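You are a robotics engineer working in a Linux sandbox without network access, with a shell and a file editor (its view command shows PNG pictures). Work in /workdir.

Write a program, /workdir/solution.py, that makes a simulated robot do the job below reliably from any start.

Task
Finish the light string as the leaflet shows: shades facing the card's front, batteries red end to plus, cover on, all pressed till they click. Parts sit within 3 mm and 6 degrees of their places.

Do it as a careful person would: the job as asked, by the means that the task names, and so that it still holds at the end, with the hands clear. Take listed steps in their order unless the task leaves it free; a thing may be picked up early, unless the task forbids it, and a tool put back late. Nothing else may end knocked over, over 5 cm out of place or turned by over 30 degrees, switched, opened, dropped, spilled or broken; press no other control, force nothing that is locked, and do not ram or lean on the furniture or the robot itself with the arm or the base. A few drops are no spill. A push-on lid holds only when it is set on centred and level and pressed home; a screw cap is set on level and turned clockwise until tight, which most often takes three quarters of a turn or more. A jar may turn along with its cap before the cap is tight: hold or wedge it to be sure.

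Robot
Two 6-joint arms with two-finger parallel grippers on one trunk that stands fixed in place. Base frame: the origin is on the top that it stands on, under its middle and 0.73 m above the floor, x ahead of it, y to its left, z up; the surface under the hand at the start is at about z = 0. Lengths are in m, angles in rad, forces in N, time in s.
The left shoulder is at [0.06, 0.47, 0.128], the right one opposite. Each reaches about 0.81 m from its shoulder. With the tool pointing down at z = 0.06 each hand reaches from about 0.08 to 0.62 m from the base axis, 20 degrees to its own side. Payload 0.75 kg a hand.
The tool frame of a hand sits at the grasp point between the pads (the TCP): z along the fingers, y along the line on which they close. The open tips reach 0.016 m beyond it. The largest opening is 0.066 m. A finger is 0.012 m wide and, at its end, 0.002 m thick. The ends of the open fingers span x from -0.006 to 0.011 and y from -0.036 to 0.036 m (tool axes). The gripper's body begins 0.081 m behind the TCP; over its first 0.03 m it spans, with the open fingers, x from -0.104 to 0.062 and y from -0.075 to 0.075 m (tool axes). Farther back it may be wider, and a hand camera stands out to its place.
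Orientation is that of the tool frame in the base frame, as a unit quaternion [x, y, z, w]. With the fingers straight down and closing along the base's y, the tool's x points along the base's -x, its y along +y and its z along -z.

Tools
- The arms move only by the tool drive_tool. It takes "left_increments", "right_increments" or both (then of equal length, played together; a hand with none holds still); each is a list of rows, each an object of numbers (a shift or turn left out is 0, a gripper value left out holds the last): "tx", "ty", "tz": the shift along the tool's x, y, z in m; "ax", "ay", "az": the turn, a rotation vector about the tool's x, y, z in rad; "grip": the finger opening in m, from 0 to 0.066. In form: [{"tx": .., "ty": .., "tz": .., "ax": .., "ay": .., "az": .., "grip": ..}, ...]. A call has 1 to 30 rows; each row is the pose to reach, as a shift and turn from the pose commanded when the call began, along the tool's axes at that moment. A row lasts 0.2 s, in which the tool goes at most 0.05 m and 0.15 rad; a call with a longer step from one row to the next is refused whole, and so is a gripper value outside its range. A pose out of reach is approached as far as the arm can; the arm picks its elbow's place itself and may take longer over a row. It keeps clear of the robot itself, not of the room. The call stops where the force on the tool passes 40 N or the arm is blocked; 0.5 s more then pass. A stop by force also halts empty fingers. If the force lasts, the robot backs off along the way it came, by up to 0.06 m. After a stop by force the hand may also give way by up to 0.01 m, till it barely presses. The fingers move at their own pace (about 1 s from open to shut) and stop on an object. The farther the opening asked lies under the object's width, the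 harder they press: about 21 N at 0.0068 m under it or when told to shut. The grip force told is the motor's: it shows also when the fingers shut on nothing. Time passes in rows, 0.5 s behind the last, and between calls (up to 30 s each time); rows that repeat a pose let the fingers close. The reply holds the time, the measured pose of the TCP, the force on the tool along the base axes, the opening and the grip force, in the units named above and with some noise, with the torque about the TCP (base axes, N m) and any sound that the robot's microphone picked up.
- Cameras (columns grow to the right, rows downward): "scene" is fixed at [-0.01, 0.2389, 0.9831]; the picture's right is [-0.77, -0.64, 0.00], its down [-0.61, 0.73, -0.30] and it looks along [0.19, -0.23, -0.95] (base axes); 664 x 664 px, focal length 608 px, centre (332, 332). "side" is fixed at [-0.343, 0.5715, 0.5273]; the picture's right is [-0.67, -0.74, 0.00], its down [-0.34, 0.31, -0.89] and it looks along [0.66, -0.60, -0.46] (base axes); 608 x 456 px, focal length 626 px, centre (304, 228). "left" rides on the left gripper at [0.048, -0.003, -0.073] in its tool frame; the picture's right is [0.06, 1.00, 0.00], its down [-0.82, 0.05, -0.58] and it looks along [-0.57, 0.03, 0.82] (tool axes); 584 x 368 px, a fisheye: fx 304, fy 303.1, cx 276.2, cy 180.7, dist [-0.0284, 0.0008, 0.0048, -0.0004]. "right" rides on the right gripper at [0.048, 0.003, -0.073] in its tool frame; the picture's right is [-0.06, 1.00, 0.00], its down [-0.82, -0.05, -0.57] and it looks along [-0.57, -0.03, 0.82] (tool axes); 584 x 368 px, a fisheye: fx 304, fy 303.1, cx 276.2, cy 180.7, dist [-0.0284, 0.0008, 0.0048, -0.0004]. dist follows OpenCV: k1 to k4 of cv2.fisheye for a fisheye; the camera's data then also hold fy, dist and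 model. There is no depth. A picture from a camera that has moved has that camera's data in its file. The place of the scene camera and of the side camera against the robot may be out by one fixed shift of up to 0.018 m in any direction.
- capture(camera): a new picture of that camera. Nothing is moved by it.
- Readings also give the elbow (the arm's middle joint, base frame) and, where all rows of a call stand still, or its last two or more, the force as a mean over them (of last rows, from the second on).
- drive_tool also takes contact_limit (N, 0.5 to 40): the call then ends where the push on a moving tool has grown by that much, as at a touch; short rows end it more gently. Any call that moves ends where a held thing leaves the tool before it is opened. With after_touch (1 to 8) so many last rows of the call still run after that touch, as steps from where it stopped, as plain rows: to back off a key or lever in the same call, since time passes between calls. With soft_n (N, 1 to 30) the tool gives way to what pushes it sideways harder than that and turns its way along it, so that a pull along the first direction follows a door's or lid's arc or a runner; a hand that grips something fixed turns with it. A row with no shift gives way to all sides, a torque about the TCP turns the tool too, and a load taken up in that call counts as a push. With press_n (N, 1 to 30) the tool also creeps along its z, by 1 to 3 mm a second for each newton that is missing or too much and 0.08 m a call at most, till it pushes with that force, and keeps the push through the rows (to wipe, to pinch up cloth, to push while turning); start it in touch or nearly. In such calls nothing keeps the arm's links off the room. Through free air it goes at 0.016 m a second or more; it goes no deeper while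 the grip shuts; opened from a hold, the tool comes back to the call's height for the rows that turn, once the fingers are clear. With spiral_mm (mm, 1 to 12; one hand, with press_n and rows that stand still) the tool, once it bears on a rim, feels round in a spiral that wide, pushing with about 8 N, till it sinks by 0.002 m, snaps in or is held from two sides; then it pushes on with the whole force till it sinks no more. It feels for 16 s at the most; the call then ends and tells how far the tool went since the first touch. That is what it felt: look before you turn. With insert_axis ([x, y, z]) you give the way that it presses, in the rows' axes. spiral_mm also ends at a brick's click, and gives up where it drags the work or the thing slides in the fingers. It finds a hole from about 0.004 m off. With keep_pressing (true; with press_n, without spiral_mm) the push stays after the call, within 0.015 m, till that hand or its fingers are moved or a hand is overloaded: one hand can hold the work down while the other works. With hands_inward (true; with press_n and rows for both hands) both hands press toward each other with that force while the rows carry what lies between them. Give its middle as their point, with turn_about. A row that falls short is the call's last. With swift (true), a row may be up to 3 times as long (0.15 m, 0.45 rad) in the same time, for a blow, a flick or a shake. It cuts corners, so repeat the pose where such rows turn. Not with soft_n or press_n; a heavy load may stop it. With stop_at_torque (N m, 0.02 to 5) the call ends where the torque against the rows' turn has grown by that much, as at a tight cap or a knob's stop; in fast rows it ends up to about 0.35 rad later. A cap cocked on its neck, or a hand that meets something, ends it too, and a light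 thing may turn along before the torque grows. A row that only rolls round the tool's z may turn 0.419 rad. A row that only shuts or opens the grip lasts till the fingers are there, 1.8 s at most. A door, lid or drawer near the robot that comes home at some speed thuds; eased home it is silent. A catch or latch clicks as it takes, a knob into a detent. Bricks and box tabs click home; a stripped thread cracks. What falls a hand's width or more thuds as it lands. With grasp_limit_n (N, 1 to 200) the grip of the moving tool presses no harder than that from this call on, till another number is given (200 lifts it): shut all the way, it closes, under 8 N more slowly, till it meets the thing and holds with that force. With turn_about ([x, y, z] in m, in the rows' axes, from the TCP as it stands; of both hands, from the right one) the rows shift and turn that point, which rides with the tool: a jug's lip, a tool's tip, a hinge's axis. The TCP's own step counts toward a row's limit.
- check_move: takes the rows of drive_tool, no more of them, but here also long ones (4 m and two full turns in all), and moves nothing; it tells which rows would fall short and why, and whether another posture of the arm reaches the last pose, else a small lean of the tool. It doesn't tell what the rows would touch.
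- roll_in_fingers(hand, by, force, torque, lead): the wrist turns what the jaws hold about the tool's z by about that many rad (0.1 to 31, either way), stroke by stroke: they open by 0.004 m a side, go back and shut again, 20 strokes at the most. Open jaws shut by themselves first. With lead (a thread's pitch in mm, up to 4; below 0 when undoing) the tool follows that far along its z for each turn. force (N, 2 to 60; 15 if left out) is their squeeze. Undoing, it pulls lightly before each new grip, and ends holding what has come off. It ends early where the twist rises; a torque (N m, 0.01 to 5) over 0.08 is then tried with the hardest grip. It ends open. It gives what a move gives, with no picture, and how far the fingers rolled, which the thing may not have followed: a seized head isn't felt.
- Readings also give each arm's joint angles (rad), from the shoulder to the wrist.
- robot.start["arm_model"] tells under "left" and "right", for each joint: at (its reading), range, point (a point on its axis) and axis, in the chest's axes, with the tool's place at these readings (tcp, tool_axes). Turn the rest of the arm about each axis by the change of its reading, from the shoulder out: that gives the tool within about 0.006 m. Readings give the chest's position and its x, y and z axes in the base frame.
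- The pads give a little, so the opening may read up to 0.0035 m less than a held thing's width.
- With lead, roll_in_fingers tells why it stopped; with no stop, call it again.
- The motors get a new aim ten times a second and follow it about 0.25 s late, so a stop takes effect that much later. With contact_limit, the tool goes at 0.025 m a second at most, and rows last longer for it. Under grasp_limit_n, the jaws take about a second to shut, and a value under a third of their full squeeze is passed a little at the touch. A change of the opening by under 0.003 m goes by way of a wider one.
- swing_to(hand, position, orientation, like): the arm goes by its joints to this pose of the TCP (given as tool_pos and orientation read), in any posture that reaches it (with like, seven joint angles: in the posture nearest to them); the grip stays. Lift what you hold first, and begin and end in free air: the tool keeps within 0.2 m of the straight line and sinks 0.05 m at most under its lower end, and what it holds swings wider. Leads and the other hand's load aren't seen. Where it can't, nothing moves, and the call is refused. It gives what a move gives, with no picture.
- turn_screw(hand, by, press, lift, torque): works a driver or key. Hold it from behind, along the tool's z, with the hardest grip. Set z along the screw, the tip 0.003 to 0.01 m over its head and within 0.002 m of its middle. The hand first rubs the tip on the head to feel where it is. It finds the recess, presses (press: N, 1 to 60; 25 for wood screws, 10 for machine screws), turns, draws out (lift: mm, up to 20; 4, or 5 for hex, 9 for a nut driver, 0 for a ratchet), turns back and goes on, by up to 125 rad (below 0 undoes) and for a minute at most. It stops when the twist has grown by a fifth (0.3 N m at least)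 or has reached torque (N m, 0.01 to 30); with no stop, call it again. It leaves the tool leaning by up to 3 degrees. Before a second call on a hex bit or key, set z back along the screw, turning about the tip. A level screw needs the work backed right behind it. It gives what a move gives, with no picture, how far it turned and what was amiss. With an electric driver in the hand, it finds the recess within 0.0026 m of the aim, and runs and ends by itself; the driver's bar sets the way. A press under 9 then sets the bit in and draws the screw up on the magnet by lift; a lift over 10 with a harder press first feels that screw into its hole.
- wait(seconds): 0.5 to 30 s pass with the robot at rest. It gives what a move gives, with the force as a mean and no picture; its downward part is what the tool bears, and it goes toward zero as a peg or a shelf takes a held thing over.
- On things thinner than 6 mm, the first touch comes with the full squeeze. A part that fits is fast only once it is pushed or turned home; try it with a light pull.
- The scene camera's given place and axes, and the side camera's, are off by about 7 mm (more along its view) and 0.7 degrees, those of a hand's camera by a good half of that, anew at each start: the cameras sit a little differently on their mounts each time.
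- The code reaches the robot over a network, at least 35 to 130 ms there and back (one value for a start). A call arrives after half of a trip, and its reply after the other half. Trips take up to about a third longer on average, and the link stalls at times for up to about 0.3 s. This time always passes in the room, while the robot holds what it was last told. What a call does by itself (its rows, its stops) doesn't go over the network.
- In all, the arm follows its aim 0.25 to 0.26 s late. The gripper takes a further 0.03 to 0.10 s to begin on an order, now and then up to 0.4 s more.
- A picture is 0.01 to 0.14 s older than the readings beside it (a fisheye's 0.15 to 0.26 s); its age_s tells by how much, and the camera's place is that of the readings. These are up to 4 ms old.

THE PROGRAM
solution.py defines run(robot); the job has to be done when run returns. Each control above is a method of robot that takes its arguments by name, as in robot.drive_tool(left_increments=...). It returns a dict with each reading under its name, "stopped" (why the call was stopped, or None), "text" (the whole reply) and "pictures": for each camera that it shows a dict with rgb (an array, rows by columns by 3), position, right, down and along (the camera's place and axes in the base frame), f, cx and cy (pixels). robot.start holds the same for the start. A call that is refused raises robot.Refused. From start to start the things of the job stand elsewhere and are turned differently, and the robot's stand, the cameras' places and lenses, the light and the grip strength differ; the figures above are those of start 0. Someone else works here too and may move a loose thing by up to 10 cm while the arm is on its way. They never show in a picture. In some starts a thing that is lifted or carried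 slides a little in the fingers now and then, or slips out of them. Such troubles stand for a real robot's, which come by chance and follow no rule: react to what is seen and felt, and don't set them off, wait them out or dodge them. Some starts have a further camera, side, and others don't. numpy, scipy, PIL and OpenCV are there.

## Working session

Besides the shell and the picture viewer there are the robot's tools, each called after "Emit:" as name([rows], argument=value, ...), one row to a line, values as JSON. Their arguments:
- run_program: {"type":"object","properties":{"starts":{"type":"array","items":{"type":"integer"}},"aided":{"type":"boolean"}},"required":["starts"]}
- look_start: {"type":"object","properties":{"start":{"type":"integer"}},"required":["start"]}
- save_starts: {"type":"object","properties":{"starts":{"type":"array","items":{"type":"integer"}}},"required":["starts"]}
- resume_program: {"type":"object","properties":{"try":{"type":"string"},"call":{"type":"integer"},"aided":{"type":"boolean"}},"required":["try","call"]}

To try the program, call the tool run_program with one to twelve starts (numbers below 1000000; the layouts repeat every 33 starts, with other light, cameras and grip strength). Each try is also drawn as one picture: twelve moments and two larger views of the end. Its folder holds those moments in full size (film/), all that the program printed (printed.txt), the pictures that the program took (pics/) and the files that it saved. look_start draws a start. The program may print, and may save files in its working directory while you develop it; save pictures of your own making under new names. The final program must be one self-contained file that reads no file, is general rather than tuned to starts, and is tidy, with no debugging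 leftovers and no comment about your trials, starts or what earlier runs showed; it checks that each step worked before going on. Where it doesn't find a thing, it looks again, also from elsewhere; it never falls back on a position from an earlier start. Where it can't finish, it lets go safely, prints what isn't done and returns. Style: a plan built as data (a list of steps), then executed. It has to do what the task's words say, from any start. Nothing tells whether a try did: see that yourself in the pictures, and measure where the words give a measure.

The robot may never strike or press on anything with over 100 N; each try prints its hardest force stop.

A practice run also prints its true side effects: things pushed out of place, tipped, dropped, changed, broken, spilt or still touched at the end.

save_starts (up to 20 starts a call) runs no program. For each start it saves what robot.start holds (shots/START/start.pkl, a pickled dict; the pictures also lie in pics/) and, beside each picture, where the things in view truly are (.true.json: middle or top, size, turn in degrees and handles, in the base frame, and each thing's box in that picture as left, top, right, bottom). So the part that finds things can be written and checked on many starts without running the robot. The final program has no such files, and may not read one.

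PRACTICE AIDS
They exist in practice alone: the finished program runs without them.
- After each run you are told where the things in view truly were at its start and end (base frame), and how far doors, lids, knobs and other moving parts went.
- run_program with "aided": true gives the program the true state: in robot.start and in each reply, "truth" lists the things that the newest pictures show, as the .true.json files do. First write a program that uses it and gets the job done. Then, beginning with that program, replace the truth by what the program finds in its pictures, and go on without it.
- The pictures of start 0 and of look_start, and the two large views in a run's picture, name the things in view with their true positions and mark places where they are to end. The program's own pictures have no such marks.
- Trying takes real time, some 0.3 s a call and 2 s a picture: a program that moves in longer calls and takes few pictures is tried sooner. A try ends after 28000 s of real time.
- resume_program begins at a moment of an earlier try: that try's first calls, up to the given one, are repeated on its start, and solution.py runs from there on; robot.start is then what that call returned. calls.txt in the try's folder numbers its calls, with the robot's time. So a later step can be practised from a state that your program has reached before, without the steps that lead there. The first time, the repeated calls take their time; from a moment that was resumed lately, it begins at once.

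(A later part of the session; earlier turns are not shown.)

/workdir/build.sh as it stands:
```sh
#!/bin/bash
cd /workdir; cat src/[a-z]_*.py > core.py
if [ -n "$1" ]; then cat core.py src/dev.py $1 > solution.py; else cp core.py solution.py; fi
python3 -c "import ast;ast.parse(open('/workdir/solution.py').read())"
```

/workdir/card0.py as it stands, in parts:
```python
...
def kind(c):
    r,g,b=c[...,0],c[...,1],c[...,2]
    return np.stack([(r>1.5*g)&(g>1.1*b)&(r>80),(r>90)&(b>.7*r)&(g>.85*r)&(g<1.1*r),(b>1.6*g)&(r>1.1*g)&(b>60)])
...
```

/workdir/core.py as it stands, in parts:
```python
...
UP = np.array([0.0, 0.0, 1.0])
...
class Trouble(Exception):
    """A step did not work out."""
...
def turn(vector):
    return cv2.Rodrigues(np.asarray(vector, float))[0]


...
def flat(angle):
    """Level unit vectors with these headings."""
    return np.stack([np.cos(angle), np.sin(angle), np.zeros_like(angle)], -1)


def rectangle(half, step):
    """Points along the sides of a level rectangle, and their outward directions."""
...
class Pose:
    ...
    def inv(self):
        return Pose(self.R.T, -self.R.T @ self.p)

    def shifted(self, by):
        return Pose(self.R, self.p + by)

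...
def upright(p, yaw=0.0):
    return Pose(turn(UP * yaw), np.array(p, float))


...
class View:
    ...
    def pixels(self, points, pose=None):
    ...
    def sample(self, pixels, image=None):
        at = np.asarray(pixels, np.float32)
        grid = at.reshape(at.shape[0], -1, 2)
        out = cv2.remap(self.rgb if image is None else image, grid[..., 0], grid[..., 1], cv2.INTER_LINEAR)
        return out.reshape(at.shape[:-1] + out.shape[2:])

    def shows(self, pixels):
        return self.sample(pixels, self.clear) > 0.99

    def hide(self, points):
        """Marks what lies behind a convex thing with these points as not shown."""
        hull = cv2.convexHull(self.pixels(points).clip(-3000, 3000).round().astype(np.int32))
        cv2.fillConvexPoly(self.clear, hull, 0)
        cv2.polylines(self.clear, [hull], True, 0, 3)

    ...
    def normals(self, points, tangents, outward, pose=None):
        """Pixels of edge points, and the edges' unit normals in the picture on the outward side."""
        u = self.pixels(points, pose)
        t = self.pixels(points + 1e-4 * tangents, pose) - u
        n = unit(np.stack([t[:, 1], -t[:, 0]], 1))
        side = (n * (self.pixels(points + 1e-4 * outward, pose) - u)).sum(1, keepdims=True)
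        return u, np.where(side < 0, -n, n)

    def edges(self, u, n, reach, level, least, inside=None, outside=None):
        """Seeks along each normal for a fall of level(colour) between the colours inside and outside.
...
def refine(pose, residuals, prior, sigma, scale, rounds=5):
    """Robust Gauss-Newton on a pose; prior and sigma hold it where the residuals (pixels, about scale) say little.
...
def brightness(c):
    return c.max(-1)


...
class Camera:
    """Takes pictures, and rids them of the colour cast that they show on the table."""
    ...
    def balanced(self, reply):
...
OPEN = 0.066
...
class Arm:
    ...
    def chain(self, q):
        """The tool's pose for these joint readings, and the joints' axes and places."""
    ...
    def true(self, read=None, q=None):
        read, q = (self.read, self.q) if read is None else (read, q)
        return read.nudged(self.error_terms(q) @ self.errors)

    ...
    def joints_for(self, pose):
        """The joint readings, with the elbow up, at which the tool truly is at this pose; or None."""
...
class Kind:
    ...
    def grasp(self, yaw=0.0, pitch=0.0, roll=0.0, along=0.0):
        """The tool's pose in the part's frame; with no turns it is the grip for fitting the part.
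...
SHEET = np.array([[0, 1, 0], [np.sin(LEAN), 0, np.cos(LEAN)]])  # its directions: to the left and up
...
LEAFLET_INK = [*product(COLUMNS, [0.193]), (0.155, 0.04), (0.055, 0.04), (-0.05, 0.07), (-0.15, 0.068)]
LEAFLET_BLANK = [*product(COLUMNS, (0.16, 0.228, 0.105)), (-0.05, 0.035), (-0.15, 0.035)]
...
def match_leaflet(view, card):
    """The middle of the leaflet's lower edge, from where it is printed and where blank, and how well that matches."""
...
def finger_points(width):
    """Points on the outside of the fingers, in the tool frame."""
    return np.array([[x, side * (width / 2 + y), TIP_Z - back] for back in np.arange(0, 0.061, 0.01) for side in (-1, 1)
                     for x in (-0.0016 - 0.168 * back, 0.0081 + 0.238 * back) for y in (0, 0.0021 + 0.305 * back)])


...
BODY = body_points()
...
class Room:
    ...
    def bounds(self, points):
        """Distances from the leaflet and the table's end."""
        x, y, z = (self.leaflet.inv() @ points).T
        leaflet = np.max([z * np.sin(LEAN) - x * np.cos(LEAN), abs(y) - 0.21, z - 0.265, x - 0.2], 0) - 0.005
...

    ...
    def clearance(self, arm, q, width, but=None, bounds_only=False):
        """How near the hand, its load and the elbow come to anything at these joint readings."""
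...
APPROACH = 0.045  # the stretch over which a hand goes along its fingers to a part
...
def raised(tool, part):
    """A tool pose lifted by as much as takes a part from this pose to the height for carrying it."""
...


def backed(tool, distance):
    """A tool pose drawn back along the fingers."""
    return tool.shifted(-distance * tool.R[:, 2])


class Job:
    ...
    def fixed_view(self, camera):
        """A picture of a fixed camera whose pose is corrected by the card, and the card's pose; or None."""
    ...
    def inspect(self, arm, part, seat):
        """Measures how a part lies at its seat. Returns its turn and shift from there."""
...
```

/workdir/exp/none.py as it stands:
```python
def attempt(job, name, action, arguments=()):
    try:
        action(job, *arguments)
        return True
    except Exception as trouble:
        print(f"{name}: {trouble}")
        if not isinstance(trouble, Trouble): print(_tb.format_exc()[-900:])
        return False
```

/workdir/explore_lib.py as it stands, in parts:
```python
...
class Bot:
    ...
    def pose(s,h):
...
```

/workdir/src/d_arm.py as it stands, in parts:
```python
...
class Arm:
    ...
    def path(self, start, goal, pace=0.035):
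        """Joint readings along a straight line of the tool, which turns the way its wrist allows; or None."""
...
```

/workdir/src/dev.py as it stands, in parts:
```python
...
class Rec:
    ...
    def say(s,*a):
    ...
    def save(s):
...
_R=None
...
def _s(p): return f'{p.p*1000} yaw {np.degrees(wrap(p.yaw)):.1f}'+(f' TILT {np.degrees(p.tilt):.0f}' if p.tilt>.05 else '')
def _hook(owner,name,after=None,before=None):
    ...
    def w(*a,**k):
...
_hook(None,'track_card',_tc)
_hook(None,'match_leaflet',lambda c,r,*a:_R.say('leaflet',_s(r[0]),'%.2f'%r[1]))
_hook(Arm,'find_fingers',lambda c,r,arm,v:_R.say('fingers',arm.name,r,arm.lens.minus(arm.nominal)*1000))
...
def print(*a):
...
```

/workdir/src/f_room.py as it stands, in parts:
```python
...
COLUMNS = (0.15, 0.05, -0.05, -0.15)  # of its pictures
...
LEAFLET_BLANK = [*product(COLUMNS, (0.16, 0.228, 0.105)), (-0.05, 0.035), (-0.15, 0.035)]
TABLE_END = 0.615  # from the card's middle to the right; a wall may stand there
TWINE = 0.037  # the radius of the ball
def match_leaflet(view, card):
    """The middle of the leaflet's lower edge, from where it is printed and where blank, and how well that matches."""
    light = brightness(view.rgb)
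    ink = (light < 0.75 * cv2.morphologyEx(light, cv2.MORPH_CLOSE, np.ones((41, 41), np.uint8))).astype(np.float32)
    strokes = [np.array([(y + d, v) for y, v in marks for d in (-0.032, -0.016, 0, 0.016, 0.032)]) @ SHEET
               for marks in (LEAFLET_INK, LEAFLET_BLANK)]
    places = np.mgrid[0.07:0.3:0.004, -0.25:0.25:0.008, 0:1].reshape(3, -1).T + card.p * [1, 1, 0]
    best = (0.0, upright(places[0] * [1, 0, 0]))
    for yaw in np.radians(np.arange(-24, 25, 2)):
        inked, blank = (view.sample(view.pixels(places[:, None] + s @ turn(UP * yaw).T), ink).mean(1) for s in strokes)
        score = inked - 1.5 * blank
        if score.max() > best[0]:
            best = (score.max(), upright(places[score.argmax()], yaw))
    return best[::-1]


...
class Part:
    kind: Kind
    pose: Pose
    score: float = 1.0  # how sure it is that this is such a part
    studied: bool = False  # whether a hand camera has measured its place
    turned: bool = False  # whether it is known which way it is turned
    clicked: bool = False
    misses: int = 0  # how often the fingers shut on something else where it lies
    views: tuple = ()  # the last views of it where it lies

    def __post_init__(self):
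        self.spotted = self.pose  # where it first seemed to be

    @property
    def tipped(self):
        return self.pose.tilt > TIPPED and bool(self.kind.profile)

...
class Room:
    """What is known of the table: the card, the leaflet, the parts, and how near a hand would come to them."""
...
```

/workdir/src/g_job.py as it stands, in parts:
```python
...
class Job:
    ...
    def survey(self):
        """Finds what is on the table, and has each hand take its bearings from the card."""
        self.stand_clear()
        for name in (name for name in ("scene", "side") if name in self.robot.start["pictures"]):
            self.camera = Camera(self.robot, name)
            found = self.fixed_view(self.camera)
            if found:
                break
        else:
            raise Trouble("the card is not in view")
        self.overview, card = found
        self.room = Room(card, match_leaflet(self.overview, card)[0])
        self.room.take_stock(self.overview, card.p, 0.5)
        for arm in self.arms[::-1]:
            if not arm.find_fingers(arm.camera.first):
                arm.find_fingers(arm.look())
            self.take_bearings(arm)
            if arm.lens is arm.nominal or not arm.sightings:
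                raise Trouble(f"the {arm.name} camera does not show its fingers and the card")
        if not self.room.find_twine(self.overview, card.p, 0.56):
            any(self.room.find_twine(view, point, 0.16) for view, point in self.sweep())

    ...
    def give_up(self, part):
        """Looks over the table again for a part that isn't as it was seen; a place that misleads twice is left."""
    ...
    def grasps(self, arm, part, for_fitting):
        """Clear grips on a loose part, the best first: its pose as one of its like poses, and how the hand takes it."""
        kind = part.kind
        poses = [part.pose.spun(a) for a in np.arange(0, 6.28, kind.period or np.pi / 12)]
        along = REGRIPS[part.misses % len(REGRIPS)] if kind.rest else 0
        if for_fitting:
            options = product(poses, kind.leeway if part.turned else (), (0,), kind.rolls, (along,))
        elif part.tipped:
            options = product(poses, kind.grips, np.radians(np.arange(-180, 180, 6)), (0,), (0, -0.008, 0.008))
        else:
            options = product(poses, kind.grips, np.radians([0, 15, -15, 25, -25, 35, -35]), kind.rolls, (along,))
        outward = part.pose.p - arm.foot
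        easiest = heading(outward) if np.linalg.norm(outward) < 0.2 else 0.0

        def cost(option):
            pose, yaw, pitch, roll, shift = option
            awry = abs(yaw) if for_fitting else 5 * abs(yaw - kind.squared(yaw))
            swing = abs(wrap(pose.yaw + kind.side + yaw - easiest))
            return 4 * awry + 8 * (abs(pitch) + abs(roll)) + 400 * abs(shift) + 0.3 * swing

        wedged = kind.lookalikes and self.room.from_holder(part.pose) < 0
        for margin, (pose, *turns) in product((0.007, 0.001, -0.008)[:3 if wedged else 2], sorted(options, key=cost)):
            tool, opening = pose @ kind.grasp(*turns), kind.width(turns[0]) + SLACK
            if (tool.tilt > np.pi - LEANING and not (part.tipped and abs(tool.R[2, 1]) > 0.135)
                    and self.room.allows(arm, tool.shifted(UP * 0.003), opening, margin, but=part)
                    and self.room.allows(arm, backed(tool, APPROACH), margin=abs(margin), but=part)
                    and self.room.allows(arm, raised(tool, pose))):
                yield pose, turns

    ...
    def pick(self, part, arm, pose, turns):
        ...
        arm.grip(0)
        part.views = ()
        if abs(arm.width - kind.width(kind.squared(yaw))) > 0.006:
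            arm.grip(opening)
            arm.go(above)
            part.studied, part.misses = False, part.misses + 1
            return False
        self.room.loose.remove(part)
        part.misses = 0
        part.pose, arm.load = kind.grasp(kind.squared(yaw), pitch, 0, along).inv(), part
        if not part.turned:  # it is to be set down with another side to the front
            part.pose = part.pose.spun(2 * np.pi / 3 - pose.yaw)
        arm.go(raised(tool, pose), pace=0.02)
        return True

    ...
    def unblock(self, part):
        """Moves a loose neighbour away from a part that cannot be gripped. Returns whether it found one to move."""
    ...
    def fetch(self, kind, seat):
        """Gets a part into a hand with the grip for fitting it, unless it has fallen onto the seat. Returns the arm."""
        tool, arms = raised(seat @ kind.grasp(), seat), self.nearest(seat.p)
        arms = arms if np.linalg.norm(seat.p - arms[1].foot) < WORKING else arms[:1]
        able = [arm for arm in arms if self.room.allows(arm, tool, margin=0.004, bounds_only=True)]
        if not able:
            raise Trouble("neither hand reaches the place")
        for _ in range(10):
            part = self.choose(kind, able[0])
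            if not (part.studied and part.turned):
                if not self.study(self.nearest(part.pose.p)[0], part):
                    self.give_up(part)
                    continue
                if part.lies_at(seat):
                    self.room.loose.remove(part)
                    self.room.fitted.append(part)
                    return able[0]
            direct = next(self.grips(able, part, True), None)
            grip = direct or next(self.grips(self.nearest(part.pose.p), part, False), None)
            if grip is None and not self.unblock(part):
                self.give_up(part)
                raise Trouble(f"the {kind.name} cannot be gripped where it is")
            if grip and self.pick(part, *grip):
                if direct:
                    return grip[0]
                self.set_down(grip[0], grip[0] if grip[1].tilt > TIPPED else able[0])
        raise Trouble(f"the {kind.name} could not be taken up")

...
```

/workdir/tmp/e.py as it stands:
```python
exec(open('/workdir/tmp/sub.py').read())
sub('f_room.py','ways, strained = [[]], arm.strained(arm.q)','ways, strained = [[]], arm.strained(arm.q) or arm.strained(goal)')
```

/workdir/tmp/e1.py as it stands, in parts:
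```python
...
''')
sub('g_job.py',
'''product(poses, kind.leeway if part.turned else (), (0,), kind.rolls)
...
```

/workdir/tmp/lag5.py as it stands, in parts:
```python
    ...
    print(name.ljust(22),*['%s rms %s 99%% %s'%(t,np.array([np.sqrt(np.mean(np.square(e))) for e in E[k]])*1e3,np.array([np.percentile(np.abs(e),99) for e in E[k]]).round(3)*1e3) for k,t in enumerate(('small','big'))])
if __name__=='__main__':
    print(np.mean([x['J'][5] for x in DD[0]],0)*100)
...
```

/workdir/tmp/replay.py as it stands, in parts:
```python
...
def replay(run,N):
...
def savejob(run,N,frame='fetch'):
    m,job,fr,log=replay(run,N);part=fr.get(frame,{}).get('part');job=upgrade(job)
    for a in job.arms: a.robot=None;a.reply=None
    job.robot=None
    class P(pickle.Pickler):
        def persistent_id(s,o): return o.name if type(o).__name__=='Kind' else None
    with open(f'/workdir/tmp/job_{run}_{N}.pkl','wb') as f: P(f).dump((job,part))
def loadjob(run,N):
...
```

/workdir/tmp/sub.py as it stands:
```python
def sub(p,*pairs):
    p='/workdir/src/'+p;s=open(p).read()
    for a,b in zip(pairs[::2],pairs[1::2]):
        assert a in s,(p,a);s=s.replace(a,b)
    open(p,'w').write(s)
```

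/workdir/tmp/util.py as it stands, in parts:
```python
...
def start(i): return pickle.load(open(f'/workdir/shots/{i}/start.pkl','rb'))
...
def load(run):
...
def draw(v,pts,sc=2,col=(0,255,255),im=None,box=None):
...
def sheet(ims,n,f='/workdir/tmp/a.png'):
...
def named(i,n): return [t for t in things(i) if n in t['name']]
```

View /workdir/runs/033_start3013/film.png

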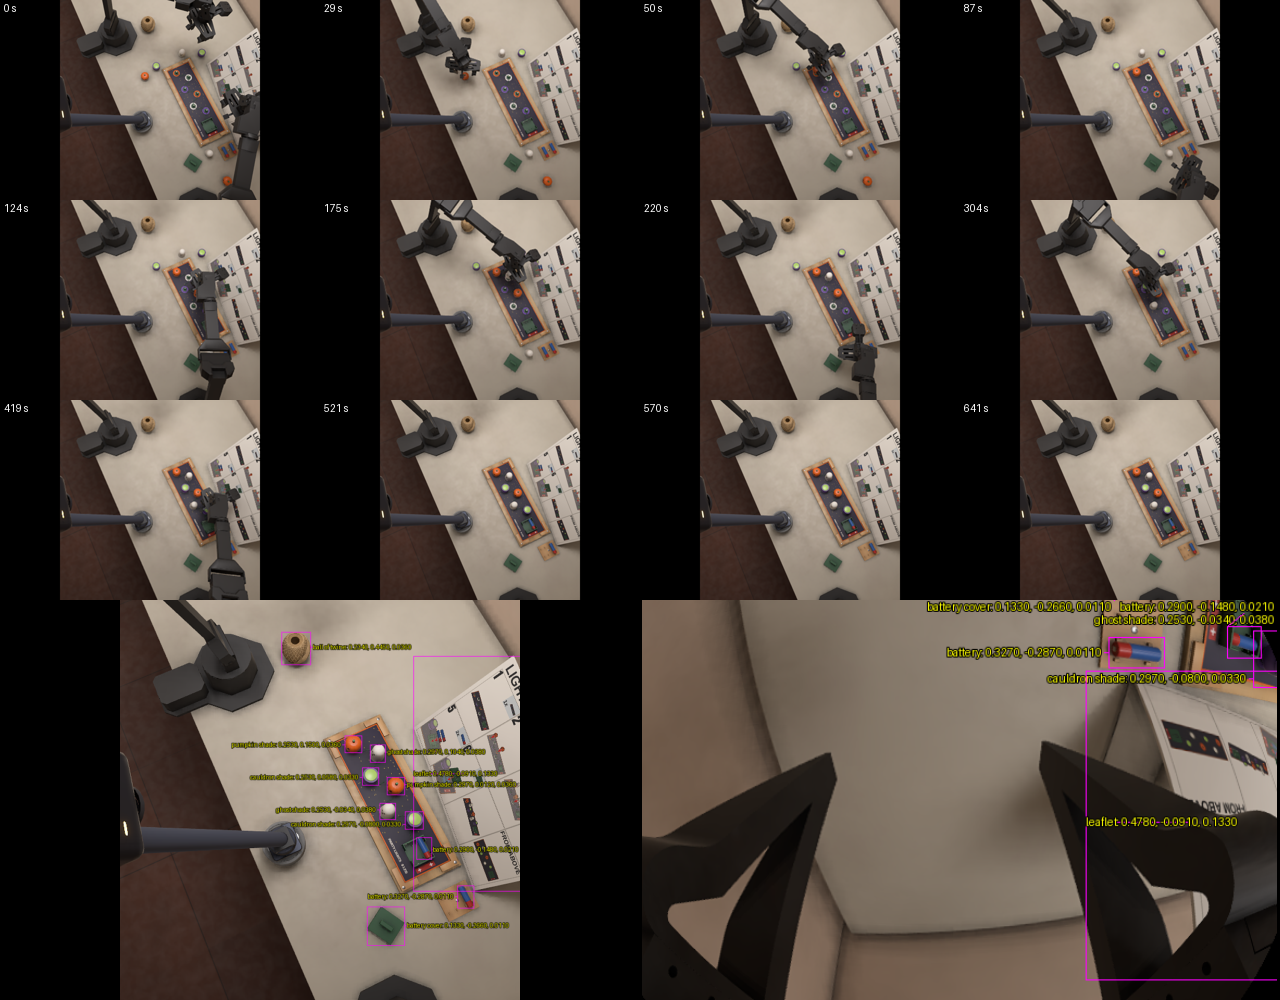

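```bash
cd /workdir; cat > tmp/x5.py <<'EOF'
exec(open('/workdir/tmp/replay.py').read())
np.set_printoptions(precision=1,suppress=True)
savejob('033_start3013',456)
job,part=loadjob('033_start3013',456)
import core
from core import *
room=job.room;arm=job.arms[1];kind=part.kind
print(part.pose.p*1000,room.leaflet.p*1000,np.degrees(room.leaflet.yaw),room.card.p*1000)
def cl(tool,w):
    q=arm.joints_for(tool)
    if q is None: return None
    t=arm.true(arm.chain(q)[0],q)
    return np.array([room.clearance(arm,q,w,but=part),room.bounds(t@BODY).min(),room.bounds(t@finger_points(w)).min(),room.clearance(arm,q,w,bounds_only=True)])*1000
for yaw in (0,np.pi):
  for roll in (0,.1,-.1,.2,-.2,.3,-.3):
    tool=part.pose@kind.grasp(yaw,0,roll,0)
    print(yaw>0,roll,cl(tool.shifted(UP*.003),.028),cl(backed(tool,APPROACH),OPEN),cl(raised(tool,part.pose),OPEN))
EOF
python3 tmp/x5.py
cat > tmp/x6.py <<'EOF'
import glob,re,numpy as np,json,pickle
# leaflet estimate against truth, from saved starts and runs
for f in sorted(glob.glob('/workdir/runs/033_start3013/*'))[:20]: print(f)
print(len(glob.glob('/workdir/shots/*')))
EOF
python3 tmp/x6.py; cat tmp/util.py
```

```text
/workdir/runs/033_start3013/calls.txt
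/workdir/runs/033_start3013/film
/workdir/runs/033_start3013/film.png
/workdir/runs/033_start3013/log.pkl
/workdir/runs/033_start3013/pics
/workdir/runs/033_start3013/printed.txt
/workdir/runs/033_start3013/solution.py
/workdir/runs/033_start3013/trace.txt
80
import sys; sys.path.insert(0,'/workdir')
from core import *
import pickle,json,glob
np.set_printoptions(suppress=True,linewidth=170,precision=2)
class Fake:
    class Refused(Exception): pass
    def __init__(s,st): s.start=st
def start(i): return pickle.load(open(f'/workdir/shots/{i}/start.pkl','rb'))
def pic(f):
    d=json.load(open(f[:-4]+'.json'));d['rgb']=cv2.imread(f)[...,::-1];return d
def load(run):
    log,notes=pickle.load(open(run+'/log.pkl','rb'))
    for k,kw,r in log:
        for p in r.get('pictures',{}).values():
            if 'png' in p: p['rgb']=cv2.imdecode(p.pop('png'),1)
    return log,notes
def draw(v,pts,sc=2,col=(0,255,255),im=None,box=None):
    if im is None: im=cv2.resize(v.rgb.clip(0,255).astype(np.uint8),None,fx=sc,fy=sc,interpolation=cv2.INTER_CUBIC)
    for u in np.reshape(pts,(-1,2)):
        if np.isfinite(u).all() and abs(u).max()<3000: cv2.circle(im,tuple(((u+.5)*sc*16-8).astype(int).tolist()),14,col,-1,cv2.LINE_AA,4)
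    return im
def sheet(ims,n,f='/workdir/tmp/a.png'):
    h=max(i.shape[0] for i in ims);w=max(i.shape[1] for i in ims);r=(len(ims)+n-1)//n
    S=np.zeros((r*h,n*w,3),np.uint8)
    for k,im in enumerate(ims): S[k//n*h:k//n*h+im.shape[0],k%n*w:k%n*w+im.shape[1]]=im
    cv2.imwrite(f,S[...,::-1])
def things(i):
    out=[]
    for f in sorted(glob.glob(f'/workdir/shots/{i}/pics/*.true.json')):
        for t in json.load(open(f))['things']:
            if not any(o['name']==t['name'] and np.allclose(o['centre'],t['centre'],atol=.004) for o in out): out.append(t)
    return out
def named(i,n): return [t for t in things(i) if n in t['name']]
  File "/workdir/tmp/x5.py", line 3, in <module>
    savejob('033_start3013',456)
    ~~~~~~~^^^^^^^^^^^^^^^^^^^^^
  File "<string>", line 58, in savejob
AttributeError: Can't get local object 'replay.<locals>.R'
```

```bash
cd /workdir; python3 - <<'EOF'
s=open('tmp/replay.py').read()
s=s.replace("    for a in job.arms: a.robot=None;a.reply=None\n","    for a in job.arms: a.robot=a.camera.robot=None\n    job.camera.robot=None\n")
open('tmp/replay.py','w').write(s)
EOF
python3 tmp/x5.py
cat > tmp/x6.py <<'EOF'
exec(open('/workdir/tmp/util.py').read())
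import os
rows=[]
for d in sorted(glob.glob('/workdir/shots/*'),key=lambda d:int(d.split('/')[-1])):
    i=int(d.split('/')[-1]);st=start(i)
    L=named(i,'leaflet');C=named(i,'card')
    if not L or not C: continue
    if i>32: break
    l,c=L[0],C[0]
    if i==0: print(l,c)
    yaw=np.radians(l['turn_deg'] if 'turn_deg' in l else l['yaw_deg'])+np.pi/2 if False else None
    rows.append((i,l,c))
pickle.dump(rows,open('/workdir/tmp/leaf.pkl','wb'))
EOF
python3 tmp/x6.py
```

```text
[ 320.  -285.4    5.2] [377.2 -76.3   0. ] -11.999999999999991 [267.2 -10.3  12. ]
False 0 [-12.9 -12.9  -3.2 -12.9] [-1.4  3.1 -1.4 -1.4] [ 8.2 11.9  8.2  8.2]
False 0.1 [-21.6 -21.6  -2.6 -21.6] [-7.8 -7.8 -4.9 -7.8] [3.9 3.9 8.1 3.9]
False -0.1 [-2.3 -2.2 -2.3 -2.3] [ 3.1 15.5  3.1  3.1] [10.  22.4 10.  10. ]
False 0.2 [-29.3 -29.3  -1.7 -29.3] [-21.5 -21.5  -8.8 -21.5] [-5.6 -5.6  5.4 -5.6]
False -0.2 [-1.2  7.5 -1.2 -1.2] [ 8.8 30.8  8.8  8.8] [12.2 31.6 12.2 12.2]
False 0.3 [-38.3 -38.3  -5.2 -38.3] [-31.8 -31.8 -17.  -31.8] [-11.6 -11.6   1.4 -11.6]
False -0.3 [ 0.  17.8  0.   0. ] [14.6 42.9 14.6 14.6] [14.7 42.9 14.7 14.7]
True 0 [-11.9 -11.9  -3.3 -11.9] [-1.2  4.1 -1.2 -1.2] [ 8.1 11.8  8.1  8.1]
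True 0.1 [-3.3 -3.3 -2.3 -3.3] [ 3.1 16.4  3.1  3.1] [10.  23.4 10.  10. ]
True -0.1 [-21.8 -21.8  -2.6 -21.8] [-9.9 -9.9 -4.9 -9.9] [4.9 4.9 8.  4.9]
True 0.2 [-1.2  8.4 -1.2 -1.2] [ 8.8 31.8  8.8  8.8] [12.2 35.2 12.2 12.2]
True -0.2 [-28.3 -28.3  -1.7 -28.3] [-20.5 -20.5  -8.8 -20.5] [-4.6 -4.6  5.6 -4.6]
True 0.3 [ 0.  17.2  0.   0. ] [14.6 46.9 14.6 14.6] [14.7 47.  14.7 14.7]
True -0.3 [-37.4 -37.4  -6.  -37.4] [-32.3 -32.3 -17.8 -32.3] [-13.6 -13.6   3.9 -13.6]
{'name': 'leaflet', 'centre': [0.528, 0.077, 0.133], 'size': [0.42, 0.193, 0.265], 'yaw': -86.0, 'tilt': 0, 'foot_top_z': [0.0, 0.265], 'box': [-10, 99, 328, 432]} {'name': 'light string card', 'centre': [0.275, -0.01, 0.024], 'size': [0.38, 0.12, 0.029], 'yaw': -90.0, 'tilt': 0, 'foot_top_z': [0.009, 0.038], 'box': [-50, -117, 227, 84]}
```

```bash
cd /workdir; cat > tmp/leafset.py <<'EOF'
# collects the parked scene views of earlier runs with the leaflet's true lower edge in the card's frame
exec(open('/workdir/tmp/util.py').read())
out={}
for run in sorted(glob.glob('/workdir/runs/0[23]*_start*')):
    i=int(run.split('start')[1])
    if i in out: continue
    try: log,_=pickle.load(open(run+'/log.pkl','rb'))
    except Exception: continue
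    caps=[r['pictures']['scene'] for k,kw,r in log if k=='capture' and 'scene' in r['pictures']]
    if not caps: continue
    L=named(i%33,'leaflet');C=named(i%33,'card');B=named(i%33,'battery')
    if not L: continue
    l=L[0];yaw=np.radians(l['yaw']+90)
    c=np.array(C[0]['centre']) if C else np.array(B[0]['centre'])+[-.012,.277,0]
    edge=np.array(l['centre'])-.0965*flat(yaw)-c;edge[2]=0
    out[i]=(caps[0],log[0][2]['pictures']['scene'],edge,yaw)
pickle.dump(out,open('/workdir/tmp/leafset.pkl','wb'));print(len(out))
EOF
python3 tmp/leafset.py
cat > tmp/leafeval.py <<'EOF'
exec(open('/workdir/tmp/util.py').read())
import os
def views():
    if os.path.exists('/workdir/tmp/leafviews.pkl'): return pickle.load(open('/workdir/tmp/leafviews.pkl','rb'))
    out={}
    for i,(p,p0,edge,yaw) in pickle.load(open('/workdir/tmp/leafset.pkl','rb')).items():
        p,p0=dict(p),dict(p0)
        for x in(p,p0): x['rgb']=cv2.imdecode(x.pop('png'),1)
        class R:
            start={'pictures':{'scene':p0}}
            def capture(s,camera): return {'pictures':{'scene':p}}
        v,card=Job.fixed_view(None,Camera(R(),'scene'));v.rgb=v.rgb.astype(np.uint8);v.clear=None
        out[i]=(v,card,upright((card@edge)*[1,1,0],card.yaw+yaw))
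    pickle.dump(out,open('/workdir/tmp/leafviews.pkl','wb'));return out
def each():
    for i,(v,card,true) in views().items():
        v=copy(v);v.rgb=v.rgb.astype(np.float32);v.clear=np.ones(v.rgb.shape[:2],np.float32);yield i,v,card,true
def report(f,show=8):
    rows=[]
    for i,v,card,true in each():
        p=f(v,card);e=true.inv()@(p@np.array([[0,.21,0],[0,-.21,0]]))
        rows.append((i,e[0,0]*1000,e[1,0]*1000,e[:,1].mean()*1000))
    r=np.array(rows);print('mean',r[:,1:].mean(0),'sd',r[:,1:].std(0),'min',r[:,1:].min(0),'max',r[:,1:].max(0))
    print(r[np.argsort(-abs(r[:,1:]-r[:,1:].mean(0)).max(1))[:show]]);return r
if __name__=='__main__':
    report(lambda v,c:match_leaflet(v,c)[0])
    print(sorted({i%33:(round((true@[0,-.21,0]-card.p)[0]*1000),round((true@[0,-.21,0]-card.p)[1]*1000),round((true@[0,.21,0]-card.p)[0]*1000)) for i,v,card,true in each()}.items(),key=lambda x:x[1])[:8])
EOF
time python3 tmp/leafeval.py
```

```text
96
mean [ 8.47 -0.42  1.86] sd [3.78 3.37 3.61] min [ 0.23 -9.74 -3.47] max [19.83  8.26 13.77]
[[3010.     19.83   -8.64   13.77]
 [  60.      8.44    0.17   12.2 ]
 [2028.     10.52   -3.19   11.51]
 [3013.     13.95   -9.74   -0.22]
 [2034.      6.39    1.14   11.1 ]
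 [2022.      5.28    1.73   10.83]
 [2030.     17.4    -3.39    4.78]
 [2019.     10.12   -0.8    10.57]]
[(10, (76, -273, 140)), (8, (81, -244, 129)), (21, (84, -70, 195)), (5, (117, -72, 147)), (7, (118, -282, 220)), (15, (122, -143, 106)), (29, (128, -101, 200)), (3, (136, -173, 161))]
real	1m16.638s
user	1m7.086s
sys	0m12.741s
```

```bash
cd /workdir; rm -f tmp/a.png; cat > tmp/x7.py <<'EOF'
__name__='x'
exec(open('/workdir/tmp/leafeval.py').read())
ys=np.arange(.23,-.2301,-.001);vs=np.arange(.32,-.0201,-.001)
G=np.stack(np.meshgrid(ys,vs),-1)@SHEET
S=0;N=0;I=0;one=None
for i,v,card,true in each():
    u=v.pixels(true@G);w=v.shows(u)
    light=brightness(v.rgb);rel=light/cv2.morphologyEx(light,cv2.MORPH_CLOSE,np.ones((41,41),np.uint8))
    S=S+v.sample(u)*w[...,None];N=N+w;I=I+v.sample(u,(rel<.75).astype(np.float32))*w
    if i==3013: one=v.sample(u)
S/=np.maximum(N,1)[...,None];I/=np.maximum(N,1)
np.save('/workdir/tmp/ink.npy',I)
im=cv2.resize(S.clip(0,255).astype(np.uint8),None,fx=2,fy=2,interpolation=cv2.INTER_CUBIC)
for marks,col in((LEAFLET_INK,(255,0,0)),(LEAFLET_BLANK,(0,0,255))):
    for y,h in marks:
        for d in(-.032,-.016,0,.016,.032): cv2.circle(im,(int((.23-y-d)*2000),int((.32-h)*2000)),2,col,-1)
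side=np.vstack([one.clip(0,255).astype(np.uint8),np.dstack([255-I*255]*3).astype(np.uint8)])
cv2.imwrite('/workdir/tmp/a.png',np.hstack([im,side])[...,::-1])
EOF
python3 tmp/x7.py
```

```text
(no output)
```

View /workdir/tmp/a.png

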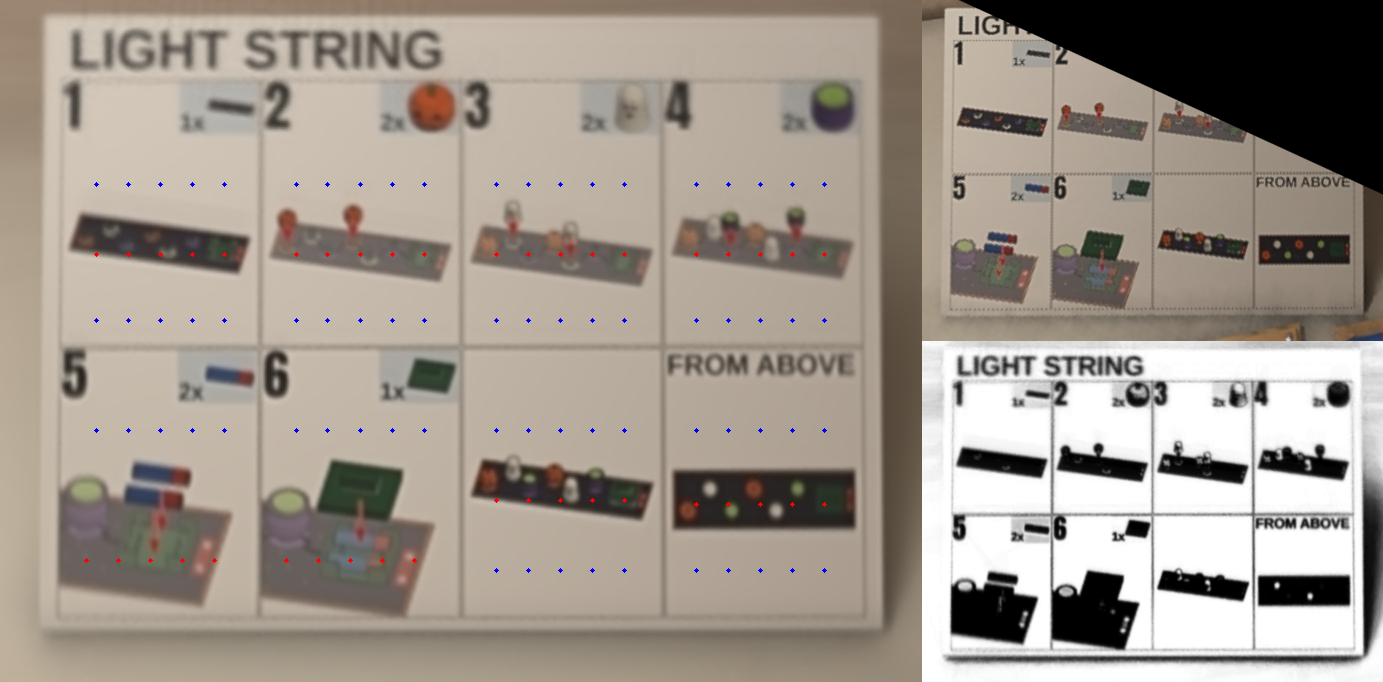

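```bash
cd /workdir; python3 - <<'EOF'
exec(open('/workdir/tmp/sub.py').read())
sub('f_room.py','''TABLE_END = ''','''LEAFLET_BARS = (  # its pictures of the card: the place of the middle, half sizes and slant
    *(((y, v), (0.0435, 0.0098), 0.138) for y, v in zip(COLUMNS, (0.198, 0.195, 0.191, 0.195))),
    ((-0.0515, 0.075), (0.0435, 0.0098), 0.138), ((-0.152, 0.070), (0.046, 0.0148), 0.0))
TABLE_END = ''',
'''    """The middle of the leaflet's lower edge, from where it is printed and where blank, and how well that matches."""''',
'''    """The rough pose of the middle of the leaflet's lower edge, from where it is printed and where blank."""''',
'''    return best[::-1]
''','''    return best[1]


def track_leaflet(view, guess):
    """Fits the leaflet's pose to the edges of its pictures."""
    points, tangents, outward = [], [], []
    for middle, half, slant in LEAFLET_BARS:
        rim, out = (x @ turn(UP * slant).T for x in rectangle(half, 0.004))
        points.append((rim[:, :2] + middle) @ SHEET)
        tangents.append(np.cross(UP, out)[:, :2] @ SHEET)
        outward.append(out[:, :2] @ SHEET)
    points, tangents, outward, pose = np.vstack(points), np.vstack(tangents), np.vstack(outward), guess
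    for reach in (9, 5, 3, 2):
        u, n = view.normals(pose @ points, tangents @ pose.R.T, outward @ pose.R.T)
        found, w = view.edges(u, n, reach, lambda c: -brightness(c), 12)
        pose, _, _ = refine(pose, lambda at: w * ((view.pixels(at @ points) - found) * n).sum(1),
                            guess, [1e-5, 1e-5, 0.03, 0.006, 0.006, 1e-5], reach / 4)
    return pose
''')
sub('g_job.py','Room(card, match_leaflet(self.overview, card)[0])','Room(card, track_leaflet(self.overview, match_leaflet(self.overview, card)))')
sub('dev.py',"""_hook(None,'match_leaflet',lambda c,r,*a:_R.say('leaflet',_s(r[0]),'%.2f'%r[1]))""","""_hook(None,'track_leaflet',lambda c,r,v,g:_R.say('leaflet',_s(r),'from',_s(g)))""")
EOF
./build.sh exp/none.py; cat > tmp/x8.py <<'EOF'
__name__='x'
exec(open('/workdir/tmp/leafeval.py').read())
f='/workdir/tmp/leafguess.pkl'
if not os.path.exists(f): pickle.dump([match_leaflet(v,c) for i,v,c,t in each()],open(f,'wb'))
g=iter(pickle.load(open(f,'rb')))
report(lambda v,c:track_leaflet(v,next(g)))
EOF
python3 tmp/x8.py
```

```text
mean [ 0.53  1.21 -0.07] sd [2.4  1.39 1.28] min [-11.41  -1.81  -3.33] max [7.99 8.17 5.93]
[[  59.    -11.41   -0.02   -3.33]
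 [3020.      7.99    1.39    0.19]
 [  57.      7.98   -0.39    1.36]
 [   1.      7.65    8.17    2.3 ]
 [2034.      0.73    2.03    5.93]
 [2028.      2.57   -0.37    5.91]
 [3009.      5.89    2.96    1.05]
 [  39.      4.29   -1.81    2.01]]
```

```bash
cd /workdir; cat > tmp/x9.py <<'EOF'
__name__='x'
exec(open('/workdir/tmp/leafeval.py').read())
import inspect,core
G=pickle.load(open('/workdir/tmp/leafguess.pkl','rb'))
src=inspect.getsource(core.track_leaflet)
for name,subs in (('reach',[('(9, 5, 3, 2)','(9, 6, 4, 3, 2, 2)')]),('least',[('c), 12)','c), 20)')]),('least7',[('c), 12)','c), 7)')]),('sigma',[('0.03, 0.006, 0.006','0.06, 0.015, 0.015')]),
  ('all',[('(9, 5, 3, 2)','(9, 6, 4, 3, 2, 2)'),('0.03, 0.006, 0.006','0.06, 0.015, 0.015')])):
    s=src
    for a,b in subs: assert a in s;s=s.replace(a,b)
    exec(s);g=iter(G);print(name);report(lambda v,c:track_leaflet(v,next(g)),3)
ims=[]
for (i,v,c,t),g in zip(each(),G):
    if i in(59,3020,57,1):
        P=np.array([[y,h] for y in np.linspace(-.21,.21,30) for h in(0,.297)])@SHEET
        im=draw(v,v.pixels(t@P),1,(0,255,0));ims.append(draw(v,v.pixels(core.track_leaflet(v,g)@P),1,(255,0,0),im))
sheet([cv2.resize(i,None,fx=.7,fy=.7) for i in ims],2)
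EOF
rm -f tmp/a.png; python3 tmp/x9.py
```

```text
reach
mean [ 0.51  1.25 -0.14] sd [2.35 1.54 1.17] min [-11.34  -2.04  -3.27] max [7.96 8.15 5.96]
[[ 59.   -11.34  -0.03  -3.27]
 [ 57.     7.96  -0.44   1.36]
 [  1.     7.66   8.15   2.36]]
least
mean [ 0.52  1.2  -0.19] sd [2.39 1.39 0.94] min [-11.32  -1.74  -3.3 ] max [7.98 8.17 2.31]
[[  59.    -11.32    0.02   -3.3 ]
 [  57.      7.98   -0.36    1.42]
 [3020.      7.98    1.25    0.15]]
least7
mean [0.59 1.22 0.28] sd [2.44 1.39 2.05] min [-11.41  -1.95  -3.22] max [8.42 8.18 7.96]
[[  59.    -11.41    0.     -3.22]
 [  57.      8.42   -0.42    7.22]
 [2019.      2.94   -1.27    7.96]]
sigma
mean [ 0.52  1.21 -0.14] sd [2.4  1.4  1.14] min [-11.5   -1.73  -3.38] max [7.97 8.17 5.92]
[[  59.    -11.5     0.02   -3.38]
 [  57.      7.97   -0.38    1.35]
 [3020.      7.96    1.64    0.1 ]]
all
mean [ 0.5   1.26 -0.15] sd [2.35 1.54 1.17] min [-11.43  -2.04  -3.32] max [7.96 8.15 5.89]
[[ 59.   -11.43  -0.    -3.32]
 [ 57.     7.96  -0.44   1.34]
 [  1.     7.67   8.15   2.39]]
```

View /workdir/tmp/a.png

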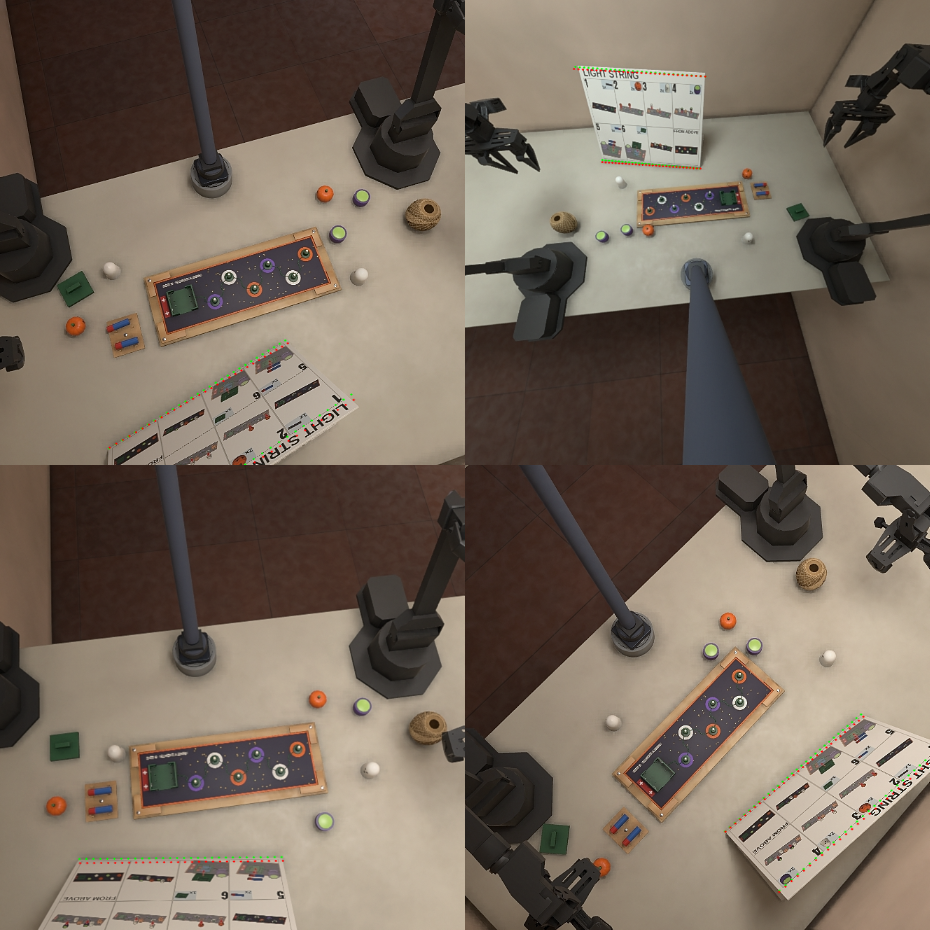

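```bash
cd /workdir; python3 - <<'EOF'
exec(open('/workdir/tmp/sub.py').read())
sub('f_room.py','-brightness(c), 12)','-brightness(c), 20)',
'''    clicked: bool = False
''','''    clicked: bool = False
    cramped: bool = False  # whether it has to be gripped with next to no room round the fingers
''')
sub('g_job.py','''        for margin, (pose, *turns) in product((0.007, 0.001, -0.008)[:3 if wedged else 2], sorted(options, key=cost)):
''','''        margins = (0.007, 0.001) + (-0.004,) * part.cramped + (-0.008,) * bool(wedged)
        for margin, (pose, *turns) in product(margins, sorted(options, key=cost)):
''','''            if grip is None and not self.unblock(part):
                self.give_up(part)
                raise Trouble(f"the {kind.name} cannot be gripped where it is")
''','''            if grip is None and not self.unblock(part):
                if part.cramped:
                    self.give_up(part)
                    raise Trouble(f"the {kind.name} cannot be gripped where it is")
                part.cramped = True
''','''        part.misses = 0
''','''        part.misses, part.cramped = 0, False
''')
EOF
./build.sh exp/none.py; rm -f tmp/a.png; cat > tmp/x10.py <<'EOF'
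exec(open('/workdir/tmp/replay.py').read())
m,job,fr,log=replay('033_start3015',677)
v=job.camera.balanced(log[676][2]);v.pose=job.overview.pose;card=job.room.card
for part in job.room.fitted: v.hide(part.pose@part.kind.cloud)
ims=[]
for view in (job.overview,v):
    P,T,O,C=m.CARD_EDGES;P=card@P;T=T@card.R.T;O=O@card.R.T;rows=np.arange(len(P))
    u,n=view.normals(P,T,O)
    found,w=view.edges(u,n,2,m.brightness,9,outside=m.is_navy,inside=lambda c:np.stack([t(c) for t in m.PRINT_COLOURS])[C,rows])
    f2,w2=view.edges(u,n,2,m.brightness,9,outside=m.is_navy)
    print(w.sum(),w2.sum(),[ (w[a:b].sum(),w2[a:b].sum()) for a,b in((0,288),(288,447),(447,999))], np.median(view.sample(u-1.2*n)[288:447],0),np.median(view.sample(u+2.5*n)[288:447],0))
    lo=u.min(0).astype(int)-15;hi=u.max(0).astype(int)+15
    im=draw(view,found[w>0],4,(0,255,0));ims.append(im[lo[1]*4:hi[1]*4,lo[0]*4:hi[0]*4])
sheet(ims,2)
EOF
python3 tmp/x10.py
```

```text
262.0 586.0 [(np.float64(232.0), np.float64(284.0)), (np.float64(14.0), np.float64(155.0)), (np.float64(16.0), np.float64(147.0))] [180.57 121.04  91.83] [80.15 73.03 81.97]
26.0 242.0 [(np.float64(0.0), np.float64(0.0)), (np.float64(11.0), np.float64(156.0)), (np.float64(15.0), np.float64(86.0))] [179.17 120.67  93.23] [78.32 71.82 79.13]
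```

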